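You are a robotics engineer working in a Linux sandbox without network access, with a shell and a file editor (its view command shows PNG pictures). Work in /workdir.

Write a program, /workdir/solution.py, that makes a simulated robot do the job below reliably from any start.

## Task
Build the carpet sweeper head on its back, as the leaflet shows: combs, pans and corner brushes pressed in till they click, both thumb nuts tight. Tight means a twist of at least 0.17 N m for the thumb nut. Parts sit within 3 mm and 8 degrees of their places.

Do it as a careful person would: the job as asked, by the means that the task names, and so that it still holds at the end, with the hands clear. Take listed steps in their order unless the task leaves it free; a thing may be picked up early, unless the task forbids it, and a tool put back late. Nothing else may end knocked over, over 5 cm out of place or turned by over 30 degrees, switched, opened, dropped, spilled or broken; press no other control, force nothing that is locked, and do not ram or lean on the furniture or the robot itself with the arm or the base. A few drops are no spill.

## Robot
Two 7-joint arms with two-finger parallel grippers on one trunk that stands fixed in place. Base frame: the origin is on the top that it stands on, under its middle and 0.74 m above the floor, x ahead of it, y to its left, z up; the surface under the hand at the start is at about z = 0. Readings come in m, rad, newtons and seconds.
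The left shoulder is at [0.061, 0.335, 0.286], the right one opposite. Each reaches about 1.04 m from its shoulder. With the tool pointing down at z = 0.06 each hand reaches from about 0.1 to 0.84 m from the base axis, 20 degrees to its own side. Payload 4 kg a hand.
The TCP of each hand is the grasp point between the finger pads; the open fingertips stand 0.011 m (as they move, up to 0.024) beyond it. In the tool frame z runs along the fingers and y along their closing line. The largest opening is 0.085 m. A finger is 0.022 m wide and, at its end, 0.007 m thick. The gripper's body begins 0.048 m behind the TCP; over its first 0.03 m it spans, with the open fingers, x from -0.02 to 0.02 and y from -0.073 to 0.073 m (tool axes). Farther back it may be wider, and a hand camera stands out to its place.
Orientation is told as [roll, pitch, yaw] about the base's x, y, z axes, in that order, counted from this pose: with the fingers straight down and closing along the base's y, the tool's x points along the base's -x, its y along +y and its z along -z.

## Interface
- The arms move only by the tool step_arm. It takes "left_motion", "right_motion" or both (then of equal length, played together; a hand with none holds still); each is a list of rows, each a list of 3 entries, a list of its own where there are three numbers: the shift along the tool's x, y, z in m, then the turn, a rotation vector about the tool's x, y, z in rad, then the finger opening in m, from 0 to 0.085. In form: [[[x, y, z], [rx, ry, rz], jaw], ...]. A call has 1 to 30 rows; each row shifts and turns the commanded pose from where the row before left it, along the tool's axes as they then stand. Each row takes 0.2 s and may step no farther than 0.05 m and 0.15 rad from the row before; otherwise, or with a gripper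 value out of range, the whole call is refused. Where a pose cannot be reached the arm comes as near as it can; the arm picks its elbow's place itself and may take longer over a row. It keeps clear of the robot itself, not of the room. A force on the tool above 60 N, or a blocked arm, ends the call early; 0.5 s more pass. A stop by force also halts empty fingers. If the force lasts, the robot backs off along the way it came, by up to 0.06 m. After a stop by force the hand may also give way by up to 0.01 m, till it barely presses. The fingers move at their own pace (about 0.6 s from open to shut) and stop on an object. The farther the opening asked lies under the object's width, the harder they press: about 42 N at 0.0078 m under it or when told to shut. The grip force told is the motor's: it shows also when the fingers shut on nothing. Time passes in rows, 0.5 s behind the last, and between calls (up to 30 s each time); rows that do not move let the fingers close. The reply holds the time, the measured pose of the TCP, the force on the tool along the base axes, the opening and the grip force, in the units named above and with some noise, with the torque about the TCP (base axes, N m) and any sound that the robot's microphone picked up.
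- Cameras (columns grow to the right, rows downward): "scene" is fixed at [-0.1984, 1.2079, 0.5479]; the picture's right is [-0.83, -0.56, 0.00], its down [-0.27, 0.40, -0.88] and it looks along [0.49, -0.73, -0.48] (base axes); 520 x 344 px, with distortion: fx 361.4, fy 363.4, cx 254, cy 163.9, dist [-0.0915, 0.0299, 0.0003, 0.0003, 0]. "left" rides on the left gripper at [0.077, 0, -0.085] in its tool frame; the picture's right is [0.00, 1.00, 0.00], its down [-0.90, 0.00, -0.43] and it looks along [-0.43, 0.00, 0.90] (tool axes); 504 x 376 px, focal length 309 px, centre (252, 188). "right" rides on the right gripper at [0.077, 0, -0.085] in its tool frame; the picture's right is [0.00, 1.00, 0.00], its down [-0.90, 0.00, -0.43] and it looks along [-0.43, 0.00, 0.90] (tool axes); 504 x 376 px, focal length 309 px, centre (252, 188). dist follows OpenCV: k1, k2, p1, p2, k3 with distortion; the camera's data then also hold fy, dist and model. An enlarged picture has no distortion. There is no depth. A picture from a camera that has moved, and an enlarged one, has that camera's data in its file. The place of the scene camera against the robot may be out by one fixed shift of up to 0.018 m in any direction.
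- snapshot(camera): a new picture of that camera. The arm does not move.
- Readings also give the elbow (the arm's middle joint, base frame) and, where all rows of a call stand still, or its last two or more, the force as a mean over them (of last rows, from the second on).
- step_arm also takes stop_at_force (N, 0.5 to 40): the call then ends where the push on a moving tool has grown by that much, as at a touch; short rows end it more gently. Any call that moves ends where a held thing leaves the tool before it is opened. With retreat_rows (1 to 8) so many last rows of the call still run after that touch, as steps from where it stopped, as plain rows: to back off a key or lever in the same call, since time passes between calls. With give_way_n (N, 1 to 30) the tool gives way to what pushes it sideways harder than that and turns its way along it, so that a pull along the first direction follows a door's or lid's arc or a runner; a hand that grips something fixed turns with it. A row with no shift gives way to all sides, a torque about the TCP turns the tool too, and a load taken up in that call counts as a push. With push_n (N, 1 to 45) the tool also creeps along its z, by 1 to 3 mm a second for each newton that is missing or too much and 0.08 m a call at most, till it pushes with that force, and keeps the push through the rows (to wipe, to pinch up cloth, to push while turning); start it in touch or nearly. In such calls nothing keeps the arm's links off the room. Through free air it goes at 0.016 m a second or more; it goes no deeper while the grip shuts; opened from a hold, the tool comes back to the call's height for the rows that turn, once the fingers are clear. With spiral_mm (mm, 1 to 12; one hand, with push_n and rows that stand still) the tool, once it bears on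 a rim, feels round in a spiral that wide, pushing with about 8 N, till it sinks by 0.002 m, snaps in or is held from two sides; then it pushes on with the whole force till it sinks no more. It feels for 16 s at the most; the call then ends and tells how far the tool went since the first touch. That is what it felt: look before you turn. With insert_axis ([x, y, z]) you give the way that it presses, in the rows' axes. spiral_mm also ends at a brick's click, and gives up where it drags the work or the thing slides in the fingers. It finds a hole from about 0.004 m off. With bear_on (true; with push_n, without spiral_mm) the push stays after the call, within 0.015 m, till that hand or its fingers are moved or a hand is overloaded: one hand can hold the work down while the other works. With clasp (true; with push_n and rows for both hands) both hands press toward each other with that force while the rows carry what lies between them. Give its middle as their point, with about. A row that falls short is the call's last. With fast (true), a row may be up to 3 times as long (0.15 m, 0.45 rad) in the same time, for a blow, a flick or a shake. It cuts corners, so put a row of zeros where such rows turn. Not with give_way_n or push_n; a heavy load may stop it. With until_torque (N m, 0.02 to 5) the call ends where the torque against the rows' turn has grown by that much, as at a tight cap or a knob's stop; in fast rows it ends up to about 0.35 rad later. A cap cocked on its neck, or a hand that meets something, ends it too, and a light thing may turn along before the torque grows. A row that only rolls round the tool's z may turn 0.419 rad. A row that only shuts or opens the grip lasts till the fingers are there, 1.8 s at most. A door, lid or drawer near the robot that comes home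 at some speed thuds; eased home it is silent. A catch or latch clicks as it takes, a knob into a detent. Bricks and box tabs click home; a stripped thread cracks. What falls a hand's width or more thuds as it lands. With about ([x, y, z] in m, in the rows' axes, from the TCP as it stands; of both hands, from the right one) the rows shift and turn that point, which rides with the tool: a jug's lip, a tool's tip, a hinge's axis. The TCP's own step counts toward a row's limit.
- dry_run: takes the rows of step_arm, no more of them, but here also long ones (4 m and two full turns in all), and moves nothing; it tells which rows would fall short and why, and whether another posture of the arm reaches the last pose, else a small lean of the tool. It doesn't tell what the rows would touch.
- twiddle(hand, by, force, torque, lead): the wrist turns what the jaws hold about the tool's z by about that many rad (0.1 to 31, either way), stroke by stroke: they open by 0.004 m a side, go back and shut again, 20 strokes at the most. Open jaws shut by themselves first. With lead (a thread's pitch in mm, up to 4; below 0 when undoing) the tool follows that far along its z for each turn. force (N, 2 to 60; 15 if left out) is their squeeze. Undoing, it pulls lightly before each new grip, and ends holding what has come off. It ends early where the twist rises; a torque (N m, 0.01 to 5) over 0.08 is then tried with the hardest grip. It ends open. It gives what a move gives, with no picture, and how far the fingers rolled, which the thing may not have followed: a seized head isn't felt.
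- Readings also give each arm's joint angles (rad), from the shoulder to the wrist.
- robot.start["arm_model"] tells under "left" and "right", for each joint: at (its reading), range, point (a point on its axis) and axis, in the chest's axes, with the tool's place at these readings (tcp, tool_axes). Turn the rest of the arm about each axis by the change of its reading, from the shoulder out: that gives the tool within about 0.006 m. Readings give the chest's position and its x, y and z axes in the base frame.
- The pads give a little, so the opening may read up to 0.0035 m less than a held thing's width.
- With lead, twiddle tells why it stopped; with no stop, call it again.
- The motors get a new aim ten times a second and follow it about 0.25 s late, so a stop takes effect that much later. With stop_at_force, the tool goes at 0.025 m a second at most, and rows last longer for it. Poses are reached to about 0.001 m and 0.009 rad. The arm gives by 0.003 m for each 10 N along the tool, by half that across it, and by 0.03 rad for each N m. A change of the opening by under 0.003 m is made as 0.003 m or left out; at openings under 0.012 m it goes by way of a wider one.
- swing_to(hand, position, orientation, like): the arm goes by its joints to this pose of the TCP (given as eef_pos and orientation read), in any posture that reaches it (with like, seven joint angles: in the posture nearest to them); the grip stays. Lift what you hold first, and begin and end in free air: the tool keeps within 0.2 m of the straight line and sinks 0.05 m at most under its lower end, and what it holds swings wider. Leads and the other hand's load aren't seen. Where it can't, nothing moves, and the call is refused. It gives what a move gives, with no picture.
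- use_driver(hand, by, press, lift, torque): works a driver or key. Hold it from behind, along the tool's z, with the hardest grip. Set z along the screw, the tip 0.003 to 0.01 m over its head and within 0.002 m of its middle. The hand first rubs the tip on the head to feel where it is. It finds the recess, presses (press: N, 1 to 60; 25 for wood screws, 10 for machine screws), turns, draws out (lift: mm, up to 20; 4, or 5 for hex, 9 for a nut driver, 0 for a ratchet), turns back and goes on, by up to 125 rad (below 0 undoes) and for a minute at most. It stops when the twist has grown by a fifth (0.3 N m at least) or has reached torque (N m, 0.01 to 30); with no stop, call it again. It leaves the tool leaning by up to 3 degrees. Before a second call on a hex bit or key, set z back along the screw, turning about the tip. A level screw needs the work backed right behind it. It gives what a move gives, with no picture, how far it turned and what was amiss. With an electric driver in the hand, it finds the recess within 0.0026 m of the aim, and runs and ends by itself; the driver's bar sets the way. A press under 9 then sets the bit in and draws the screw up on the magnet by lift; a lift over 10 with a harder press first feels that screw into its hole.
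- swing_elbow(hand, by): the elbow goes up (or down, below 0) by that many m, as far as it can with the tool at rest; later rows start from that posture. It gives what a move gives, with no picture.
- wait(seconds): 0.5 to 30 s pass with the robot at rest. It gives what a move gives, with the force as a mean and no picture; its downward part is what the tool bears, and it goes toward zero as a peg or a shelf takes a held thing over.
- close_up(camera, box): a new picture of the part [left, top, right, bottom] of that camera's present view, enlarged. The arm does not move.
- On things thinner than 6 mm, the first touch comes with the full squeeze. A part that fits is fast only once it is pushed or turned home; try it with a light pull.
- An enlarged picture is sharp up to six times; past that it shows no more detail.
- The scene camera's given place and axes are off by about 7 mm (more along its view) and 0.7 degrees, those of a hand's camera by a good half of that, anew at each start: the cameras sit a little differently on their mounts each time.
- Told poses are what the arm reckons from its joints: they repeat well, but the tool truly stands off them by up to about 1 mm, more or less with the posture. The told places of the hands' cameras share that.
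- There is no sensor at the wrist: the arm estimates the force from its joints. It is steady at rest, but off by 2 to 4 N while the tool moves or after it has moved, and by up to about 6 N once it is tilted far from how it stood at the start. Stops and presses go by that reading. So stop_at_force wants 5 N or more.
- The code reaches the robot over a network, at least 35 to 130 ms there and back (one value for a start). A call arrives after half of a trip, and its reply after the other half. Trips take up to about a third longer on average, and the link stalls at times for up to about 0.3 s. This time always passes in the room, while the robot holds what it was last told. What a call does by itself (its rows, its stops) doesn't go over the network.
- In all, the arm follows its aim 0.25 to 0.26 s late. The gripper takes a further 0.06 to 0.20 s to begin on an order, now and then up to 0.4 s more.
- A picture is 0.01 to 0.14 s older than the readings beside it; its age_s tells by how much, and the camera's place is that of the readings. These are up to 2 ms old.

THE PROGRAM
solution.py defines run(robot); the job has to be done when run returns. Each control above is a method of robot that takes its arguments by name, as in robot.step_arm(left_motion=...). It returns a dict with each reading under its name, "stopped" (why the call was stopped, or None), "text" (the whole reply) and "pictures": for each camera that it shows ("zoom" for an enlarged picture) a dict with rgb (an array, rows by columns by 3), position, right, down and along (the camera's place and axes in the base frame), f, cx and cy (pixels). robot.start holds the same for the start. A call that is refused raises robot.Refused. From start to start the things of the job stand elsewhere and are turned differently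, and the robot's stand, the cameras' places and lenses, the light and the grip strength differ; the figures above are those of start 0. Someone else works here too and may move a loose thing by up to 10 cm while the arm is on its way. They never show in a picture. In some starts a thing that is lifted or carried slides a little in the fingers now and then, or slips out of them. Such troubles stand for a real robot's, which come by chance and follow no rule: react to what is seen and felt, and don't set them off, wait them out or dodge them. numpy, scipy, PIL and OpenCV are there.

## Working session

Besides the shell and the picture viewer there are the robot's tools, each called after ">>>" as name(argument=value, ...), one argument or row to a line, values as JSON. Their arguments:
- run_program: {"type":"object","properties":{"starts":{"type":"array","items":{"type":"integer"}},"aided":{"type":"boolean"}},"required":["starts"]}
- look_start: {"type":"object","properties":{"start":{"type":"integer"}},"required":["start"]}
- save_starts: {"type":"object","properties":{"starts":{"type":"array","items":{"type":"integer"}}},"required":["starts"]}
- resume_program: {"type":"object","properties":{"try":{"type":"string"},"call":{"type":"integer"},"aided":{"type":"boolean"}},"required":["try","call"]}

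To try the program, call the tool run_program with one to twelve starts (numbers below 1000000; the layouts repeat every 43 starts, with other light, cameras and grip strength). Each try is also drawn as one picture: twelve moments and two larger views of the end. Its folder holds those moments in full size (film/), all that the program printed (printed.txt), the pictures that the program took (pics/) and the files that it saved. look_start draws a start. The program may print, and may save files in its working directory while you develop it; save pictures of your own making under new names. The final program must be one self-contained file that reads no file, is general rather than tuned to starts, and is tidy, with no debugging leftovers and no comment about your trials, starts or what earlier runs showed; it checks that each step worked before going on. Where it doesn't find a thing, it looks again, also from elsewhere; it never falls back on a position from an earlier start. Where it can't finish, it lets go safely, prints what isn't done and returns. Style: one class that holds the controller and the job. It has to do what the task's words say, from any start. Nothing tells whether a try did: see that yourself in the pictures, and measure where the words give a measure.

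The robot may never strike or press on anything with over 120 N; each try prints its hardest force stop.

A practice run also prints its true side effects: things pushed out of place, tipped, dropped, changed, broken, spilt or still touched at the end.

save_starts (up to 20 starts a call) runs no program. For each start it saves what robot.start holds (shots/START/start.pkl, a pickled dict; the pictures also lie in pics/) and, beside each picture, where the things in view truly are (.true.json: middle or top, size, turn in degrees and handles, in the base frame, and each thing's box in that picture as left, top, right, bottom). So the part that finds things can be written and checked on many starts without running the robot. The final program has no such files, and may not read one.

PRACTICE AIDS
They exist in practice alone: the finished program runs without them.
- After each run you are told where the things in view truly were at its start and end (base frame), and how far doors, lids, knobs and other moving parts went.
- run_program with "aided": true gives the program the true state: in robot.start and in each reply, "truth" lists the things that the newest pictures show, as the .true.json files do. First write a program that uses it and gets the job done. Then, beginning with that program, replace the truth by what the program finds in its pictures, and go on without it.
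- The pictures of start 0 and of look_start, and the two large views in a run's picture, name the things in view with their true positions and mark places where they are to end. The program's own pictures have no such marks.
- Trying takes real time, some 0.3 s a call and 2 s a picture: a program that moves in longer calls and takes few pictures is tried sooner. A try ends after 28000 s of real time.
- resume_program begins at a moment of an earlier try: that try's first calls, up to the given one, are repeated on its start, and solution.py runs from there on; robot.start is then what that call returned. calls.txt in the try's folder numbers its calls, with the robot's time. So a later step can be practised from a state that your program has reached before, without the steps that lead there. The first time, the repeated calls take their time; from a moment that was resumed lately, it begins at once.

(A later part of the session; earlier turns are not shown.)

```bash
cd /workdir; sed -n 401,810p src/6_builder.py
```

```text
        plans = [[self.plan(part, seat) for seat in seats] for part in parts]
        costs = np.array([[min(plan.cost, 99) for plan in row] for row in plans])
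        i, j = min(zip(*linear_sum_assignment(costs)), key=lambda pair: costs[pair])
        if plans[i][j].cost == np.inf:
            if clearance(upright(parts[i].frame)[None, :3, 3], [self.housing], table=False)[0] > 0.002:
                self.make_room(partial(taking_cost, parts[i]))
            self.lose(parts[i], "is out of reach")
        hand, parts[i].goal = plans[i][j].hand, seats[j]
        self.take(parts[i], plans[i][j])
        self.go(hand, shift(z=0.03) @ self.tool(hand), pace=0.2)

    def take(self, part, plan):
        """Come in on a resting part, looking at it twice on the way, and grip it."""
        hand, grip = plan.hand, plan.grip
        part_tool = inv(part.frame) @ plan.frames[0] @ grip.tool

        def locate(view):
            for thing in filter(None, (part.base, part)):
                self.track(view, thing)
            return part.frame @ part_tool

        self.shunned.append((hand, part.frame @ part_tool))
        tool = locate(self.look_from(hand, reachable(hand, part.frame @ part_tool @ shift(z=-0.115))))
        if (crowding(tool, grip.width, grip.slack, self.placed(part), LEEWAY) == np.inf
                or not self.in_reach(hand, [tool @ shift(z=-0.04), tool])):
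            raise Trouble(f"the {part.kind} can't be gripped that way")
        self.stand_off(hand, grip, tool)
        tool = locate(self.look(hand))
        tumbled = part.kind not in ("wheel", "roller") and (part.propped or part.frame[2, 2] < 0.9)
        self.grip(hand, part, grip, tool)
        part.regrip = tumbled or grip.cost >= 2
        self.shunned.pop()

    def stand_off(self, hand, grip, tool):
        self.jaw[hand] = max(NARROWEST, grip.width + 2 * grip.slack)
        self.go(hand, tool @ shift(z=-0.04), pace=0.6, rest=2)

    def shut(self, hand, grip, kind):
        self.set_jaw(hand, 0)
        if abs(self.opening(hand) - grip.width) > min(0.004, 0.6 * grip.width):
            raise Trouble(f"the fingers did not shut on the {kind}")

    def grip(self, hand, part, grip, tool):
        """Move in from the stand-off, shut the fingers on the part and measure how it lies between them."""
        self.settle(hand, tool @ shift(z=-0.04), 0.0008, 0.003)
        if self.feel(hand, tool):
            raise Trouble(f"the fingers met something at the {part.kind}")
        self.settle(hand, tool)
        self.shut(hand, grip, part.kind)
        view = self.look(hand)
        miss = inv(view.tool) @ tool
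        expected = view.tool @ pose(miss[:3, 3] * (1, 0, 1), turn_of(miss) * (0, 1, 0)) @ inv(tool) @ part.frame
        blockers = self.blockers(view, part)
        guesses = [(expected, spread) for spread in ((TUMBLED,) if part.propped else (GRIPPED, TUMBLED))]
        frame, share = best_fit(part.kind, guesses, view, blockers, plumb(view.tool), margin=0.2)
        if share < 0.25:
            raise Trouble(f"the {part.kind} is not seen between the fingers")
        self.things, self.held[hand] = [thing for thing in self.things if thing is not part], part
        part.tool_part, part.width, part.slack = inv(view.tool) @ frame, grip.width, grip.slack
        part.tracing, part.base = trace(BULKS[part.kind], frame, view, blockers), None
        part.regrip = part.propped = False

    def present_grip(self, hand):
        part = self.held[hand]
        return Record(tool=inv(part.tool_part), width=part.width, slack=part.slack)

    def give_up_hold(self, hand, frame):
        part, self.held[hand] = self.held[hand], None
        self.relocate(self.add(part), frame)

    def release(self, hand, grip):
        """Open the fingers a little and draw them back."""
        self.set_jaw(hand, max(NARROWEST, grip.width + 2 * grip.slack))
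        self.back_off(hand)

    def let_go(self, hand, frame):
        """Leave the held part, which rests at that pose."""
        grip = self.present_grip(hand)
        self.give_up_hold(hand, frame)
        self.release(hand, grip)

    def deliver(self, hand):
        """Take the held part to its seat or, if this grip can't, a stage nearer."""
        part, grip, things = self.held[hand], self.present_grip(hand), self.placed()
        place = self.housing.frame @ part.goal.place
        self.park(OTHER[hand])
        if not part.regrip:
            if part.kind == "nut":
                frame, sweep = screwing_arc(hand, place, grip, things)
            else:
                frame, sweep = best_hold(hand, part.kind, place, grip, things, self.shunned, LEEWAY)[1], 0
            if frame is not None:
                return self.insert(hand, frame, sweep)
        spot = find_relay(hand, part.kind, grip, resting(part.kind), place, things, self.overview)
        meeting = self.plan_meeting(hand, place) if spot is None else None
        if meeting:
            return self.hand_over(hand, meeting)
        for rest in TIPPED_RESTS.get(part.kind, ()) if spot is None else ():
            spot = find_relay(hand, part.kind, grip, rest, place, things, self.overview)
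            if spot is not None:
                self.shunned.append((hand, spot @ grip.tool))
                break
        if spot is None:
            part.regrip = False
            raise Trouble(f"there is no way to bring the {part.kind} to its seat")
        return self.set_down(hand, spot)

    def set_down(self, hand, frame):
        part = self.held[hand]
        goal = frame @ inv(part.tool_part)
        self.travel(hand, self.aloft(hand, goal))
        if not self.feel(hand, shift(z=0.01) @ goal):
            self.settle(hand, shift(z=0.01) @ goal, 0.001, 0.003)
            self.touch_down(hand, 0.014)
        self.let_go(hand, laid_flat(part.kind, frame))

    def plan_meeting(self, giver, place):
        """Where the other hand can take the held part in the air, by a grip that can seat it or stand it upright."""
        kind, given = self.held[giver].kind, self.present_grip(giver)
        ranked = sorted(SEATING[kind], key=lambda grip: grip.cost + min(
            best_hold(OTHER[giver], kind, place, grip, self.placed())[0], 23 + 3 * grip.tool[2, 2]))
        return next(filter(None, (find_meeting(giver, given, kind, grip, self.placed(), self.shunned)
                                  for grip in ranked[:12])), None)

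    def hand_over(self, giver, meeting):
        taker, part, given, grip = OTHER[giver], self.held[giver], self.present_grip(giver), meeting.grip
        self.shunned.append((taker, meeting.taker))
        self.travel(giver, meeting.giver)
        self.travel(taker, meeting.taker @ shift(z=-0.11))
        view = self.look(taker)
        expected, blockers = self.tool(giver) @ part.tool_part, self.blockers(view, part)
        outline = align(BULKS[part.kind], expected, [view], PASSED, self.tool(giver), blockers, COLOURS[part.kind])[0]
        guesses = (expected, PASSED), (outline, np.multiply(PASSED, 0.3))
        part.frame, share = best_fit(part.kind, guesses, view, blockers, self.tool(giver))
        if share < 0.45:
            raise Trouble(f"the {taker} hand does not see the {part.kind}")
        tool = part.frame @ given.tool @ inv(meeting.giver) @ meeting.taker
        self.stand_off(taker, grip, tool)
        self.grip(taker, part, grip, tool)
        self.held[giver] = None
        self.shunned.pop()
        self.release(giver, given)
        self.back_off(giver, 0.06, pace=1)

    def drag(self, plan):
        """Slide the housing over the table, and look where it has come to stand."""
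        hand, housing = plan.hand, self.housing
        self.take(housing, plan)
        try:
            self.go(hand, plan.goal @ inv(upright(housing.frame)) @ self.tool(hand),
                    pace=0.05, rest=2, stop_at_force=25)
        finally:
            if self.held[hand]:
                self.let_go(hand, upright(self.tool(hand) @ housing.tool_part))
        self.check_housing()

    def make_room(self, cost_of):
        """Drag the housing a little if that eases a piece of work. Tells whether it did."""
        plan = find_room(self.housing, self.home, cost_of, self.placed(self.housing), self.shunned)
        if plan:
            self.drag(plan)
        return plan is not None

    def bring_home(self):
        """Drag the housing back if the work has taken it far from where it stood."""
        if self.housing.lost:
            self.find_again(self.housing)
        self.check_housing()
        for _ in range(3):
            miss = inv(self.home) @ self.housing.frame
            if norm(miss[:2, 3]) < 0.035 and norm(turn_of(miss)) < 0.35:
                return
            plans = (drag_plan(self.housing, self.home @ pose(rest * miss[:3, 3], rest * turn_of(miss)),
                               self.placed(self.housing), self.shunned) for rest in (0, 0.3, 0.6))
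            plan = next(filter(None, plans), None)
            if plan:
                self.drag(plan)
        raise Trouble("the housing is not back in its place")

    # ------------------------------------------------------------ seating parts

    def overlook(self, hand, tool):
        """A free pose a little over that one from which the camera sees the most of the housing."""
        points = apply(self.housing.frame, SHAPES["housing"].points[::8])
        poses = [shift(x, y, z) @ tool for x, y, z in product((0, -0.04, 0.04), (0, -0.04, 0.04), (0.07, 0.04))]
        poses.sort(key=lambda over: gap(over, tool) + 0.01 * strain(hand, over) - in_sight(over, points))
        return next((over for over in poses if strain(hand, over) < np.inf and self.room(hand, over) > 0.012), tool)

    def take_aim(self, hand, entry):
        """Find the housing from above, come down to the entry pose, and measure part and housing in one picture."""
        self.travel(hand, self.overlook(hand, self.aloft(hand, entry())))
        view = self.look(hand)
        self.check_hold(hand, view)
        self.track(view, self.housing)
        self.go(hand, self.aloft(hand, entry()), entry(), pace=0.4, rest=1)
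        self.settle(hand, entry(), 0.001, 0.003)
        view = self.look(hand)
        self.check_hold(hand, view)
        guesses = [(self.housing.frame, np.multiply(STAYED, doubt)) for doubt in (1, 0.4)]
        frame, share = best_fit("housing", guesses, view, self.blockers(view, self.housing))
        if share < 0.35:
            raise Trouble("the housing is not where it just was")
        self.relocate(self.housing, frame)

    def insert(self, hand, frame, sweep):
        """Put the held part into its seat, where it is to have that pose.

        If it catches, try a little aside: away from the end that got tipped up in the fingers, or else to each side.
        """
        part, place = self.held[hand], inv(self.housing.frame) @ frame
        entry, aside = ENTRIES[part.kind][0], PROBES[0]

        def goal(height=0.0):
            return self.housing.frame @ shift(z=height) @ place @ inv(part.tool_part)

        self.shunned.append((hand, goal()))
        self.sounds = ""
        for count, probe in enumerate(PROBES):
            before = part.tool_part
            self.take_aim(hand, lambda: goal(entry))
            tipping = turn_of(part.tool_part @ inv(before))[1]
            aside = aside - (np.sign(tipping) * 1.3 * MM, 0) if count and abs(tipping) > 0.025 else probe
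            if crowding(goal(), part.width, part.slack, self.placed(), LEEWAY) == np.inf:
                raise Trouble(f"the {part.kind} has slid too far in the fingers")
            if not self.in_reach(hand, [goal()]):
                raise Trouble(f"the {hand} hand does not reach the seat of the {part.kind}")
            if self.lower(hand, pose(plumb(goal())[:3, :2] @ aside) @ goal()):
                break
        else:
            part.regrip = True
            raise Trouble(f"the {part.kind} does not go into its seat")
        self.shunned.pop()
        if part.kind == "nut":
            return self.tighten(hand, sweep)
        part.base, part.seat, spot = self.housing, part.goal, (self.tool(hand) @ part.tool_part)[:2, 3]
        self.let_go(hand, self.housing.frame @ part.seat.place)
        if part.kind in LAID_IN:
            self.confirm(hand, part)
        elif not self.clicked():
            self.press_on_top(hand, part, spot)

    def lower(self, hand, seated):
        """Lower the held part towards the tool pose at which it is seated. Tells whether it went in."""
        kind = self.held[hand].kind

        def height():
            return self.tool(hand)[2, 3] - seated[2, 3]

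        for k, stage in enumerate(ENTRIES[kind]):
            if k and self.feel(hand, shift(z=stage) @ seated):
                return False
            self.settle(hand, shift(z=stage) @ seated)
        unloaded = self.touch_down(hand, height() + 0.005)
        if kind in LAID_IN:
            return abs(height()) < 0.0023
        if kind == "nut":
            if height() < 0.0115:
                self.move(hand, rest=2, push_n=5, spiral_mm=3)
                self.bear(hand, 1, unloaded)
            return height() < 0.0078
        return (height() < 0.0065 and (self.press(hand, unloaded) or kind == "brush")) or self.clicked()

    def clicked(self):
        return "snap" in self.sounds or "click" in self.sounds

    def press(self, hand, unloaded):
        """Press harder and harder until the part clicks home. Tells whether it did."""
        for push in PUSHES:
            clicked = self.clicked()
            self.bear(hand, push, unloaded)
            if clicked:
                break
        self.bear(hand, 2, unloaded)
        return self.clicked()

    def press_on_top(self, hand, part, spot):
        """Press a part that slid in the fingers before it clicked, with the shut fingertips on its top."""
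        self.set_jaw(hand, 0)
        tips = apply(self.tool(hand), gripper(0).fingers)
        lowest = tips[tips[:, 2] < tips[:, 2].min() + 0.0006].mean(0)
        over = pose((*spot, part.frame[2, 3] + BULKS[part.kind].high[2] + 0.011) - lowest) @ self.tool(hand)
        self.settle(hand, over, 0.001, 0.003)
        clicked = self.press(hand, self.touch_down(hand, 0.015))
        self.back_off(hand)
        if not clicked:
            self.lose(part, "does not click home")

    def stroke(self, hand, angle, pace):
        """Turn the gripped nut, short of the wrist's stop and under a push that keeps the housing from turning along.

        Gives how far it went, and whether the torque ended it.
        """
        start, unloaded = self.tool(hand), self.force(hand)
        angle = max(0.5, min(angle, WRIST_STOP - SIDE[hand] * self.state[f"{hand}_joint angles"][6]))
        self.bear(hand, 15, unloaded)
        stopped = self.move(hand, self.tool(hand) @ spin(z=angle), pace=pace, push_n=15, until_torque=TIGHT)
        self.bear(hand, 0, unloaded)
        return turn_of(inv(start) @ self.tool(hand))[2], "torque" in (stopped or "")

    def turn_back(self, hand, nut, grip, ready):
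        """Let go of the nut, turn back well over the guard, and grip anew: at the ready pose, which follows the nut."""
        self.set_jaw(hand, grip.width + 2 * grip.slack)
        self.go(hand, shift(z=0.012) @ self.tool(hand), shift(z=0.012) @ ready, rest=1)
        frame, share = fit_edges("nut", nut.frame, [self.look(hand)], ON_STUD, [])
        if share < 0.4:
            raise Trouble("the nut is not seen on its stud")
        nut.frame[:3, 3] = frame[:3, 3]
        ready[:2, 3] = np.clip(ready[:2, 3], frame[:2, 3] - 0.002, frame[:2, 3] + 0.002)
        self.settle(hand, ready, 0.001, 0.001)
        self.shut(hand, grip, "nut")

    def tighten(self, hand, sweep):
        """Run the held nut down its stud until it bears the torque thrice in a row, or more often if that is early."""
        nut, grip, ready = self.held[hand], self.present_grip(hand), self.tool(hand)
        place = self.housing.frame @ nut.goal.place
        self.give_up_hold(hand, pose((ready @ nut.tool_part)[:3, 3]))
        ready[:3, 3], nut.lost = (*nut.frame[:2, 3], nut.goal.place[2, 3] + fingertip(grip.width) + 0.005), True
        turned, stops = self.stroke(hand, sweep, 0.6)
        while turned < 1.4 * THREAD and stops < (3 if turned > THREAD else 5):
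            self.turn_back(hand, nut, grip, ready)
            angle, resisted = self.stroke(hand, 0.9, 0.25) if stops else self.stroke(hand, sweep, 0.6)
            turned, stops = turned + angle, stops + 1 if resisted else 0
        self.release(hand, grip)
        self.relocate(self.housing, shift(*(nut.frame - place)[:2, 3]) @ self.housing.frame)
        nut.lost, nut.frame = False, self.housing.frame @ nut.goal.place
        if stops < 3:
            nut.propped, nut.frame = True, nut.frame @ FLIPS["nut"][1]
            raise Trouble("the nut spins freely, as it does when upside down")
        nut.base, nut.seat = self.housing, nut.goal
        self.confirm(hand, nut)

    def finish_nut(self, nut, seats):
        """Tighten a nut that sits on its stud already."""
        nut.goal = min(seats, key=lambda seat: gap(self.housing.frame @ seat.place, nut.frame))
        others = self.placed(nut)
        plan = best_grip("nut", [nut.frame], others, self.shunned, ways=SEATING["nut"])
        frame, sweep = screwing_arc(plan.hand, nut.frame, plan.grip, others) if plan.cost < np.inf else (None, 0)
        if frame is None:
            self.lose(nut, "is out of reach")
        self.take(nut, Record(hand=plan.hand, grip=plan.grip, frames=[frame]))
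        self.tighten(plan.hand, sweep)

    def confirm(self, hand, part):
        """Look whether a part that gives no click lies in its seat."""
        self.jaw[hand] = OPEN
        self.back_off(hand, 0.06, pace=1)
        view = self.look(hand)
        self.track(view, self.housing)
        frame, share = fit_edges(part.kind, part.frame, [view], ON_BASE, self.blockers(view, part), part.frame)
        miss = inv(part.frame) @ frame
        if share < 0.3 or norm(miss[:3, 3]) > 0.003 or norm(turn_of(miss)) > 0.12:
            self.lose(part, "does not lie in its seat")

    # ------------------------------------------------------------ the job

    def fill_a_seat(self, step):
        """Work on until one more seat of this step is filled."""
        seats = self.vacant(step)
        for _ in range(12):
            if len(self.vacant(step)) < max(len(seats), 1) or not seats:
                return
            parts = self.loose(seats[0].kind)
            lost = [thing for thing in [self.housing] + [part.base or part for part in parts] if thing.lost]
            holding = [hand for hand in HANDS if self.held[hand]]
            if lost:
                if not self.housing.lost:
                    self.check_housing()
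                self.find_again(lost[0])
            elif holding:
                self.deliver(holding[0])
            elif any(part.propped for part in parts) or not self.make_room(partial(seating_cost, seats)):
                self.fetch(seats)
        raise Trouble(f"the {seats[0].kind} gets no nearer to its seat")

    def put_down(self, hand):
        """Put down what a hand may still hold."""
        if self.held[hand]:
            self.feel(hand, shift(z=-self.tool(hand)[2, 3]) @ self.tool(hand))
            self.let_go(hand, self.tool(hand) @ self.held[hand].tool_part)

    def persist(self, tries, action, *arguments):
        """Do something, and after each trouble withdraw and begin again. Tells whether it got done."""
        for count in range(tries):
            try:
                if count:
                    self.withdraw()
                action(*arguments)
                return True
            except Trouble as trouble:
                print(f"Trouble: {trouble}.")
        return False

    def run(self):
        going = self.persist(3, self.survey)
        for step in LEAFLET:
            while going and self.vacant(step):
                going = self.persist(10, self.fill_a_seat, step)
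        for hand in HANDS:
            self.persist(5, self.put_down, hand)
        if self.home is not None:
            self.persist(3, self.bring_home)
        for hand in HANDS:
            self.persist(5, self.park, hand)
        undone = [f"{len(self.vacant(step))} x {step[0].kind}" for step in LEAFLET if self.vacant(step)]
        print(f"Not done: {', '.join(undone)}." if undone else "The sweeper head is built.")


def run(robot):
    SweeperBuilder(robot).run()
```

```bash
cd /workdir; cat src/5_planning.py
```

```text
# ---------------------------------------------------------------- reach

SHOULDER = {hand: np.array([0.06, 0.33 * SIDE[hand], 0.286]) for hand in HANDS}
UPPER_ARM, FOREARM, WRIST = 0.4208, 0.3143, 0.3095
NEAREST, FARTHEST = 0.249, 0.727
CARRY_HEIGHT = 0.082
BEARINGS = (1.25, 0.42, -0.42, -1.25)
DETOURS = sorted(product((0, 0.04, 0.1, 0.2, 0.3), (0, 0.05, 0.1, 0.17, 0.25, -0.06),
                         (0, 0.07, -0.07), (0, 0.07, -0.07)),
                 key=lambda detour: np.abs(detour) @ (2, 1, 1, 1))


def excess(value, easy, limit):
    """A cost that is 0 up to the easy value, climbs steeply near the limit and is infinite beyond it."""
    share = np.maximum((value - easy) / (limit - easy), 0)
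    return np.where(share > 1, np.inf, share ** 2 + 2 * share ** 16)


def strain(hand, tools):
    """How awkward each of these tool poses is for the arm with its elbow up; infinite out of reach."""
    x, y, z, position = np.moveaxis(tools[..., :3, :], -1, 0)
    wrist = position - WRIST * z - SHOULDER[hand]
    span, out = norm(wrist, axis=-1), norm(wrist[..., :2], axis=-1)
    pitch = np.arctan2(out, wrist[..., 2]) + np.arccos(
        np.clip((span ** 2 + FOREARM ** 2 - UPPER_ARM ** 2) / (2 * span * FOREARM), -1, 1))
    forearm = np.concatenate([wrist[..., :2] * (np.sin(pitch) / out)[..., None], np.cos(pitch)[..., None]], -1)
    bend = np.arccos(np.clip((forearm * z).sum(-1), -1, 1))
    twist = np.arctan2((forearm * y).sum(-1), (forearm * x).sum(-1))
    neighbour = norm((wrist + SHOULDER[hand] - SHOULDER[OTHER[hand]])[..., :2], axis=-1)
    return (excess(span, 0.68, FARTHEST) + excess(span, 0.29, NEAREST) + excess(neighbour, 0.24, 0.175)
            + excess(bend, 1.7, 1.98) + excess(bend, 0.5, 0.25)
            + 2 * excess(np.abs(twist), 1.4, 2.85) + excess(np.abs(np.arctan2(wrist[..., 1], wrist[..., 0])), 1.9, 2.5)
            + 2 * excess(np.arccos(np.clip(-z[..., 2], -1, 1)), 0, 1.3))


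def to_polar(hand, tool):
    """The wrist's radius, bearing and height about the shoulder, and the tool's lean and twist against that bearing."""
    wrist = apply(tool, (0, 0, -WRIST)) - SHOULDER[hand]
    bearing = np.arctan2(wrist[1], wrist[0])
    turned = spin(z=-bearing) @ tool @ DOWN
    quaternion = Rotation.from_matrix(turned[:3, :3]).as_quat()
    twist = wrap(2 * np.arctan2(quaternion[2], quaternion[3]))
    return np.array([norm(wrist[:2]), bearing, wrist[2], *turn_of(turned @ spin(z=-twist))[:2], twist])


def from_polar(hand, polar):
    radius, bearing, height, lean_x, lean_y, twist = polar
    return (pose(SHOULDER[hand], (0, 0, bearing)) @ pose((radius, 0, height), (lean_x, lean_y, 0)) @ spin(z=twist)
            @ DOWN @ shift(z=WRIST))


def in_span(polar, margin):
    """The polar pose with its radius brought within the arm's span."""
    least, most = (np.sqrt(max(span ** 2 - polar[2] ** 2, 0.04)) for span in (NEAREST + margin, FARTHEST - margin))
    return np.r_[np.clip(polar[0], least, most), polar[1:]]


def reachable(hand, tool, margin=0.004):
    return from_polar(hand, in_span(to_polar(hand, tool), margin))


def route(hand, start, goal, rise, inward, *asides):
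    """Tool poses from start to goal: up, inwards and more upright, round the shoulder, then out and down again."""
    a, b = to_polar(hand, start), to_polar(hand, goal)
    top = max(a[2], b[2]) + rise
    corners = [in_span(np.r_[end[0] - inward, end[1] + aside / end[0], top,
                             end[3:5] * max(0, 1 - (top - end[2]) / 0.25), end[5]],
                       0.012) for end, aside in zip((a, b), asides)]
    for here, there in zip([a] + corners, corners + [b]):
        change = there - here
        count = max(norm(change[:3] * (1, max(here[0], there[0]), 1)) / 0.042, norm(change[3:]) / 0.12)
        for t in np.linspace(0, 1, int(count + 0.9) + 1)[1:]:
            yield from_polar(hand, here + t * change)


def in_sight(tool, points):
    """The share of the points that lie in the hand camera's field of view."""
    local = apply(inv(tool @ NOMINAL_MOUNT), points)
    return np.mean((np.abs(local[:, :2]) < local[:, 2:] * (0.78, 0.58)).all(1))


def lookout(hand, bearing, radius=0.43):
    """A high tool pose from which the camera looks straight down on the table, at that bearing counted outwards."""
    camera = pose((*SHOULDER[hand][:2], 0.53), (0, 0, SIDE[hand] * bearing)) @ shift(x=radius) @ DOWN @ spin(z=PI / 2)
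    return reachable(hand, camera @ inv(NOMINAL_MOUNT), 0.02)


def vantages(hand, point, distance, things, earlier):
    """Tool poses in reach, each with its cost, from which the camera has a steep and free view of a point."""
    random, count = np.random.default_rng(len(earlier)), 1500
    cameras = np.tile(np.eye(4), (count, 1, 1))
    cameras[:, :3, :3] = (Rotation.from_rotvec(random.normal(size=(count, 3)) * (0.3, 0.3, 0))
                          * Rotation.from_rotvec(np.outer(random.uniform(-PI, PI, count), (0, 0, 1)))).as_matrix()
    ways, stretch = cameras[:, :3, 2].copy(), random.uniform(1, 1.4, count)
    cameras[:, :3, 3] = point + distance * stretch[:, None] * ways
    tools = cameras @ DOWN @ inv(NOMINAL_MOUNT)
    costs = 0.5 * strain(hand, tools) + excess(np.arccos(ways[:, 2]), 0.1, 0.75) + stretch
    for view in earlier:
        before = view.camera[:3, 3] - point
        costs += 6 * np.maximum(0.65 - norm(ways - before / norm(before), axis=1), 0)
    for thing in things:
        eyes, spot = (apply(inv(thing.frame), at) for at in (cameras[:, :3, 3], point))
        if thing.kind not in SHAPES:
            costs += 5 * crosses(BULKS[thing.kind], eyes, spot, 0.015)
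        elif thing.kind in BASES:
            costs += 2 * crosses(BULKS[thing.kind], eyes, np.r_[spot[:2], 0.008])
    return [(costs[k], tools[k]) for k in np.argsort(costs)[:60] if costs[k] < np.inf]


# ---------------------------------------------------------------- clearance

LEEWAY = 0.001
MARGINS = {"leaflet": 0.004, "wall": 0.004, "fence": 0.004, "robot": 0.006, "housing": 0.0, "rack": 0.0, "cradle": 0.0}


def clearance(points, things, table=True):
    """The distance from each point to the nearest thing, less that thing's margin, up to 0.05 m."""
    nearest = np.full(len(points), 0.05)
    for thing in things:
        shape, local = BULKS[thing.kind], apply(inv(thing.frame), points)
        close = ((local > shape.low - 0.05) & (local < shape.high + 0.05)).all(1)
        if close.any():
            away = distance(shape, local[close]) - MARGINS.get(thing.kind, 0.0005)
            nearest[close] = np.minimum(nearest[close], away)
    return np.minimum(nearest, points[:, 2]) if table else nearest


def crowding(tool, width, slack, things, leeway=0.0):
    """How cramped the hand is as it comes in along its fingers and grips; infinite where it would touch."""
    cost = 0.0
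    for opening, back in ((width, 0), (width + 2 * slack, 0), (width + 2 * slack, 0.03)):
        hand, at = gripper(round(opening / MM)), tool @ shift(z=-back)
        for points, easy, limit in ((hand.fingers, 0.002, 0.0005), (hand.links, 0.02, 0.003),
                                    (hand.body, 0.045, 0.002)):
            cost += excess(clearance(apply(at, points), things).min() + leeway, easy, limit) / 3
            if cost == np.inf:
                return cost
    return cost


# ---------------------------------------------------------------- grasps

ACROSS, LENGTHWISE = np.eye(4), spin(z=PI / 2)


def grips(kind, points, turns, width, depths, leans, slack, cost=0.0):
    """Ways to hold a part: at a point, leaning about the closing line, the fingertips' low corner a depth below it.

    From a cost of 2 on, a grip can't seat its part; from 4 on, it can't stand it upright on the table either.
    """
    found, hand = [], gripper(round(width) + 3)
    leans = dict.fromkeys(s * lean for lean in leans for s in BOTH)
    for point, turn, depth, lean in product(points, turns, depths, leans):
        corner = -np.sign(lean) * 0.011
        tool = (pose(np.multiply(point, MM)) @ turn @ DOWN @ shift(corner * max(0, 1 - abs(lean) / 0.8), 0, depth * MM)
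                @ spin(y=lean) @ shift(-corner, 0, -fingertip(width * MM)))
        if distance(BULKS[kind], apply(tool, np.r_[hand.fingers, hand.links])).min() > 0.0005:
            found.append(Record(tool=tool, width=width * MM, slack=slack * MM,
                                cost=cost + 0.01 * norm(point[:2]) + 0.5 * (1 - depth / depths[0]) + 5 * (lean < -0.7)))
    return found


def tipped(*angles):
    return [spin(y=s * angle) for angle in angles for s in BOTH]


SIDEWAYS = [spin(x=s * PI / 2) @ spin(z=turn) for s in BOTH for turn in (0, PI)]
LEANS = (0, 0.15, 0.3, 0.45, 0.6, 0.8)
GRIPS = {
    "comb": grips("comb", [(x, 0, 28) for x in (0, -25, 25)], [ACROSS], 3, [14], LEANS, 4)
    + grips("comb", [(x, 0, 2) for x in (83.5, 81)], SIDEWAYS, 4, [4.5, 3], LEANS, 4)
    + grips("comb", [(x, 0, 19) for x in (-55, 55)], SIDEWAYS, 37.5, [3, 0.5], LEANS[::2], 4, cost=2)
    + grips("comb", [(x, 0, 2) for x in (-55, 55)], [spin(x=PI)], 13.9, [4], LEANS[::2], 4, cost=2),
    "pan": grips("pan", [(0, 0, 30)], [LENGTHWISE], 6, [12, 5], LEANS, 4)
    + grips("pan", [(0, 0, 20)], [ACROSS], 37, [8], LEANS, 4, cost=0.5)
    + grips("pan", [(x, 0, 16.2) for x in (-60, 60)], SIDEWAYS, 32.4, [4], LEANS[::2], 4, cost=2)
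    + grips("pan", [(x, 0, 8) for x in (-60, 60)], [spin(x=PI)], 33, [6], LEANS[::2], 4, cost=2),
    "wheel": grips("wheel", [(0, 0, 16)], [LENGTHWISE], 12.5, [8, 4.5, 2], [0], 3)
    + grips("wheel", [(0, 0, 0)], tipped(0.6, 0.85), 46.4, [2], [0], 4, cost=3)
    + grips("wheel", [(0, 0, 0)], tipped(1.2, PI / 2), 46.4, [4, 1], [0], 4, cost=5),
    "roller": grips("roller", [(0, 0, 0)], [ACROSS], 17.2, [4], LEANS, 2)
    + grips("roller", [(s * 40, 0, 0) for s in BOTH], [ACROSS], 41, [6], LEANS, 3, cost=1),
    "guard": grips("guard", [(0, y, 4) for y in (0, -48, 48)], [LENGTHWISE], 29, [2.6], LEANS, 3)
    + grips("guard", [(0, y, 4) for y in (0, -65, 65)], [LENGTHWISE], 29, [0.5], LEANS[::2], 4, cost=2)
    + grips("guard", [(0, y, 4) for y in (-55, 55)], [turn @ LENGTHWISE for turn in tipped(PI / 2)],
            7.6, [2], LEANS[::2], 4, cost=2),
    "nut": grips("nut", [(0, 0, 5.5)], [ACROSS], 24, [3.1], LEANS + (1.05,), 4)
    + grips("nut", [(0, 0, 5)], [spin(x=PI)], 24, [3.1], (0.8, 1.05), 4, cost=5)
    + grips("nut", [(0, 0, 5)], [spin(x=PI)], 24, [3.1], LEANS[:5], 3, cost=16)
    + grips("nut", [(0, 0, 5.25)], tipped(1.3, PI / 2, 1.85), 24, [3], [0], 3, cost=16)
    + grips("nut", [(s * 7.5, 0, 5.25) for s in BOTH], [ACROSS, spin(x=PI)], 24, [3], [0], 3, cost=17)
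    + grips("nut", [(0, 0, 5.25)], SIDEWAYS[:2], 10.5, [2, -5], [0], 3, cost=17),
    "housing": grips("housing", [(x, s * 96.4, 42) for x in (0, -50, 50) for s in BOTH],
                     [ACROSS], 3.2, [4], LEANS, 4)
    + grips("housing", [(135, s * 80, 38) for s in BOTH], [ACROSS, spin(z=PI)], 29.7, [8], LEANS, 3, cost=2),
    "brush": grips("brush", [(0, 0, 6)], [ACROSS], 27.8, [3.5], LEANS + (1.05,), 3)
    + grips("brush", [(0, 0, 5)], tipped(2.1, 2.36), 27.8, [4], [0], 3, cost=5)
    + grips("brush", [(0, 0, 5)], tipped(1.3, PI / 2, 1.85, 2.6, 2.85, PI), 27.8, [5], [0], 3, cost=16)
    + grips("brush", [(s * 7.5, 0, 6) for s in BOTH], [ACROSS, spin(x=PI)], 27.8, [3], [0], 3, cost=17)
    + grips("brush", [(0, 0, 9.5)], SIDEWAYS[:2], 19, [2, -5], [0], 3, cost=17),
}
HALF_TURNS = np.array([np.eye(4), spin(z=PI)])
ROLLS = np.array([turn @ spin(x=roll) for turn in HALF_TURNS for roll in PI / 18 * np.arange(36)])
TURNS = np.array([spin(z=turn) for turn in PI / 12 * np.arange(24)])
SYMMETRIES = {"comb": HALF_TURNS, "pan": HALF_TURNS, "guard": HALF_TURNS, "wheel": ROLLS, "roller": ROLLS,
              "nut": TURNS, "brush": TURNS, "housing": HALF_TURNS}
FLIPS = {kind: np.array([np.eye(4)] + [shift(z=shape.high[2] + shape.low[2]) @ spin(x=PI)] * (kind in ("guard", "nut")))
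         for kind, shape in SHAPES.items()}
ABOUT_X = [spin(x=turn) for turn in PI / 2 * np.arange(4)]
VARIANTS = {"comb": ABOUT_X, "pan": ABOUT_X, "guard": [np.eye(4)], "roller": [np.eye(4)],
            "nut": ABOUT_X[:2] + tipped(PI / 2), "brush": ABOUT_X + tipped(PI / 2),
            "wheel": [np.eye(4)] + [turn @ spin(y=0.3) for turn in ABOUT_X]}
SEATING = dict({kind: [grip for grip in ways if grip.cost < 2] for kind, ways in GRIPS.items()}, nut=GRIPS["nut"][:1])


def holds(hand, kind, frame, grip):
    """The equivalent poses of a part at that place, with the strain of holding it so there and above it."""
    frames = frame @ SYMMETRIES[kind]
    tools = frames @ grip.tool
    return frames, strain(hand, tools) + strain(hand, shift(z=0.05) @ tools)


def repeats(hand, tools, shunned):
    """A cost for each tool pose near one at which something went wrong for that hand, and more if it is alike."""
    alike = [np.abs(tools - tool)[:, :3] < (0.2, 0.2, 0.2, 0.02) for failed, tool in shunned if failed == hand]
    return sum(2 * same[..., 3].all(1) + 1.5 * same.all((1, 2)) for same in alike)


def best_hold(hand, kind, frame, grip, things, shunned=(), leeway=0.0):
    """The cheapest clear way to hold a part at that place: its cost and the part's equivalent pose."""
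    frames, costs = holds(hand, kind, frame, grip)
    costs += repeats(hand, frames @ grip.tool, shunned)
    best = np.inf, None
    for k in np.argsort(costs):
        if costs[k] >= best[0]:
            break
        cost = costs[k] + crowding(frames[k] @ grip.tool, grip.width, grip.slack, things, leeway)
        best = (cost, frames[k]) if cost < best[0] else best
    return best


def best_grip(kind, places, things, shunned=(), hands=HANDS, ways=None):
    """The cheapest hand and grip that suit a part at all of these places; without any, the cost is infinite."""
    options = [(grip.cost + sum(holds(hand, kind, place, grip)[1].min() for place in places), hand, grip)
               for hand in hands for grip in ways or GRIPS[kind]]
    best = Record(cost=np.inf)
    for least, hand, grip in sorted(options, key=lambda option: option[0]):
        if least >= best.cost:
            break
        found = [best_hold(hand, kind, place, grip, things, shunned) for place in places]
        cost = grip.cost + sum(cost for cost, _ in found)
        if cost < best.cost:
            best = Record(cost=cost, hand=hand, grip=grip, frames=[frame for _, frame in found])
    return best


def screwing_arc(hand, place, grip, things):
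    """The pose in which to set a nut on its stud, and how far the hand can turn it from there."""
    frames, costs = holds(hand, "nut", place, grip)
    costs += [crowding(frame @ grip.tool, grip.width, grip.slack, things, LEEWAY) for frame in frames]
    cost, first, steps = min((costs[first - np.arange(steps + 2)].max() - 0.3 * steps, first, steps)
                             for first in range(len(frames)) for steps in range(4, 10))
    return (frames[first], steps * PI / 12) if cost < np.inf and abs(grip.tool[2, 2]) > 0.995 else (None, 0)


def seating_cost(seats, housing, things):
    """How awkward the worst of these seats is to fill, with the housing at that pose."""
    return max(best_grip(seat.kind, [housing @ seat.place], things, ways=SEATING[seat.kind]).cost for seat in seats)


def taking_cost(part, housing, things):
    """How awkward a part is to take, wherever the housing is among these things."""
    return best_grip(part.kind, [part.frame], [thing for thing in things if thing is not part]).cost


def find_room(housing, home, cost_of, things, shunned):
    """If a piece of work is awkward, a grip on the housing and the pose near home that mends it best; else None."""
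    def cost_at(frame):
        move = frame @ inv(housing.frame)
        return cost_of(frame, [Record(kind=thing.kind, frame=move @ thing.frame)
                               if thing is housing or thing.base is housing else thing for thing in things + [housing]])

    present = cost_at(housing.frame)
    if present < 6:
        return None
    outline, others = SKINS["housing"][::20], [thing for thing in things if thing.base is not housing]
    room = min(0.004, clearance(apply(housing.frame, outline), others, table=False).min() - 0.001)
    options = []
    for way, angle, turn in product((0.013, 0.026, 0.04, 0.06, 0.08), PI / 6 * np.arange(12), (0, -0.3, 0.3)):
        frame, toll = shift(way * np.cos(angle), way * np.sin(angle)) @ home @ spin(z=turn), 60 * way + 6 * abs(turn)
        if clearance(apply(frame, outline), others, table=False).min() > room:
            options.append((toll + cost_at(frame), toll, frame))
    for cost, toll, frame in sorted(options, key=lambda option: option[0]):
        if cost - toll < present - 3:
            plan = drag_plan(housing, frame, things, shunned)
            if plan:
                return plan
    return None


def drag_plan(housing, frame, things, shunned):
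    """A grip by which the housing can be dragged to that pose, or None."""
    move = frame @ inv(housing.frame)
    riders = [Record(kind=thing.kind, frame=move @ thing.frame) for thing in things if thing.base is housing]
    around = riders + [thing for thing in things if thing.base is not housing]
    ways = [(hand, grip, turn) for hand in HANDS for grip in GRIPS["housing"] for turn in HALF_TURNS]
    best = None
    for hand, grip, turn in ways:
        here, there = (place @ turn @ grip.tool for place in (housing.frame, frame))
        cost = grip.cost + repeats(hand, here[None], shunned) + sum(strain(hand, tool)
                                                                    for tool in (here, there, shift(z=0.05) @ here))
        if cost < (best.cost if best else np.inf):
            cost += crowding(here, grip.width, grip.slack, things) + crowding(there, grip.width, grip.slack, around)
            if cost < (best.cost if best else np.inf):
                best = Record(cost=cost, hand=hand, grip=grip, frames=[housing.frame @ turn], goal=frame)
    return best


def find_meeting(giver, given, kind, grip, things, shunned):
    """Tool poses in the air at which both hands hold a part, the giver by its present grip; or None."""
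    taker, best = OTHER[giver], None
    frames = np.tile(np.eye(4), (12000, 1, 1))
    frames[:, :3, :3] = Rotation.random(len(frames), 0).as_matrix()
    frames[:, :3, 3] = np.random.default_rng(0).uniform((0.24, -0.08, 0.17), (0.42, 0.08, 0.24), (len(frames), 3))
    giving = frames @ given.tool
    mine, theirs = (np.vstack([hand.fingers, hand.links, hand.body])
                    for hand in (gripper(round(way.width / MM) + 10) for way in (given, grip)))
    mine = cKDTree(apply(given.tool, mine))
    for symmetry in SYMMETRIES[kind]:
        if mine.query(apply(symmetry @ grip.tool, theirs))[0].min() < (0.012 if kind == "wheel" else 0.02):
            continue
        taking = frames @ symmetry @ grip.tool
        apart = SIDE[giver] * ((giving - taking) @ (0, 0, -WRIST, 1))[:, 1]
        costs = (strain(giver, giving) + strain(taker, taking) + excess(apart, 0.42, 0.25)
                 + repeats(taker, taking, shunned)
                 + strain(giver, giving @ shift(z=-0.1)) + strain(taker, taking @ shift(z=-0.11)))
        for k in np.argsort(costs)[:5]:
            cost = (costs[k] + crowding(giving[k], given.width, 0.04, things)
                    + crowding(taking[k], grip.width, 0.04, things))
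            if cost < (best.cost if best else np.inf):
                best = Record(cost=cost, grip=grip, giver=giving[k], taker=taking[k])
    return best


def find_relay(hand, kind, grip, rest, seat, things, views):
    """A bare spot amid the kit where the hand can put its part down in that resting pose, to be taken anew; or None.

    An upright part must be able to go from there straight to its seat.
    """
    random = np.random.default_rng(len(things))
    tips = apply(rest @ grip.tool, gripper(round(grip.width / MM)).fingers)[:, 2].min()
    drop = shift(z=np.clip(0.001 - tips, 0, 0.006))
    kit = np.array([thing.frame[:2, 3] for thing in things if thing.kind in SHAPES])
    trials = np.c_[random.choice(kit, 2500) + random.uniform(-0.2, 0.2, (2500, 2)), random.uniform(-PI, PI, 2500)]
    trials = trials[(trials[:, 0] > 0.08) & (trials[:, 0] < 0.62) & (np.abs(trials[:, 1] - seat[1, 3]) < 0.5)]
    body = apply(rest, SKINS[kind][::1 + len(SKINS[kind]) // 30])
    room = clearance(placed(trials, body).reshape(-1, 3), things, table=False).reshape(len(trials), -1).min(1)
    trials, room = trials[room > 0.012], room[room > 0.012]
    if not len(trials):
        return None
    ground = placed(trials, np.r_[body * (1, 1, 0), probes(kind, 0)[1]])
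    bare = np.max([coverage([view], "bare", ground) for view in views], axis=0)
    frames = np.array([pose((x, y, 0), (0, 0, yaw)) @ rest for x, y, yaw in trials])[:, None]
    if rest[2, 2] > 0.9:
        takers = [taker for taker in HANDS if best_grip(kind, [seat], things, (), [taker], SEATING[kind]).cost < np.inf]
        ways, onward = SEATING[kind], [seat]
    else:
        takers, ways, onward = HANDS, [way for way in GRIPS[kind] if way.cost < (4 if rest[2, 2] > -0.9 else 16)], []
    handiest = min(ways, key=lambda way: 0.1 * way.cost + (rest @ SYMMETRIES[kind] @ way.tool)[:, 2, 2].min())
    tolls = excess(room, 0.06, 0.012) + excess(bare, 1, 0.9) + norm(trials[:, :2] - seat[:2, 3], axis=1)
    costs = (tolls + holds(hand, kind, frames, grip)[1].min(1)
             + np.min([holds(taker, kind, frames, handiest)[1].min(1) for taker in takers] + [room + np.inf], 0))
    spots = []
    for k in np.argsort(costs)[:min(120, np.isfinite(costs).sum())]:
        cost, frame = best_hold(hand, kind, drop @ frames[k, 0], grip, things)
        if cost < np.inf:
            cost += tolls[k] + best_grip(kind, [frames[k, 0], *onward], things, (), takers, ways).cost
        if cost < np.inf:
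            spots.append((cost, frame))
        if len(spots) == 8:
            break
    return min(spots, key=lambda spot: spot[0], default=(np.inf, None))[1]


# ---------------------------------------------------------------- the job

def seats(kind, xs, ys, z):
    return [Record(kind=kind, place=shift(x * MM, y * MM, z * MM)) for x in xs for y in ys]


LEAFLET = (seats("comb", [0], [-47, 47], 4), seats("pan", [0], [-75.7, 75.7], 4),
           seats("wheel", [-100.2, 100.2], [-52, 52], 40), seats("roller", [0], [-22.5, 22.5], 40),
           seats("guard", [-100.2, 100.2], [0], 44), seats("nut", [-100.2, 100.2], [0], 52),
           seats("brush", [-135, 135], [-80, 80], 44))
STOCK = {"cradle": 1, "pan": 2, "comb": 2, "rack": 1, "guard": 2, "nut": 2, "brush": 4}
BASES = ("housing", "rack", "cradle")
LAID_IN = ("wheel", "roller", "guard")
ENTRIES = {"comb": (0.044, 0.009), "pan": (0.044, 0.009), "wheel": (0.030, 0.010), "roller": (0.026, 0.010),
           "guard": (0.022,), "nut": (0.013,), "brush": (0.014,)}
TIPPED_RESTS = {"brush": [resting("brush", PI / 2), resting("brush", PI)],
                "nut": [resting("nut", PI / 2), resting("nut", PI)],
                "wheel": [shift(z=0.0132) @ spin(y=PI / 2)]}
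PROBES = np.array([(0, 0), (0, 0), (1.5, 0), (-1.5, 0), (0, 1.4), (0, -1.4)]) * MM
PUSHES = (10, 16, 22, 28, 34, 40, 44, 47)
TIGHT, THREAD, WRIST_STOP = 0.33, 36, 2.75
OPEN, NARROWEST = 0.085, 0.013
GIVE = np.array([0.00015, 0.00015, 0.0004])
ON_BASE = (0.0015, 0.001, 0.001, 0.002, 0.01, 0.01)
ON_STUD = (0.002, 0.002, 0.001, 0.005, 0.005, 0.005)
LEANING = (0.002, 0.002, 0.0003, 0.03, 0.03, 0.03)
STAYED = (0.0007, 0.0007, 0.0003, 0.002, 0.002, 0.005)
GRIPPED = (0.0008, 0.0003, 0.0002, 0.003, 0.004, 0.004)
SLID = (0.0002, 0.0002, 0.003, 0.002, 0.02, 0.002)
ASKEW = (0.004, 0.0003, 0.005, 0.004, 0.15, 0.004)
TUMBLED = (0.002, 0.001, 0.002, 0.03, 0.06, 0.03)
PASSED = (0.003, 0.002, 0.003, 0.01, 0.04, 0.01)
```

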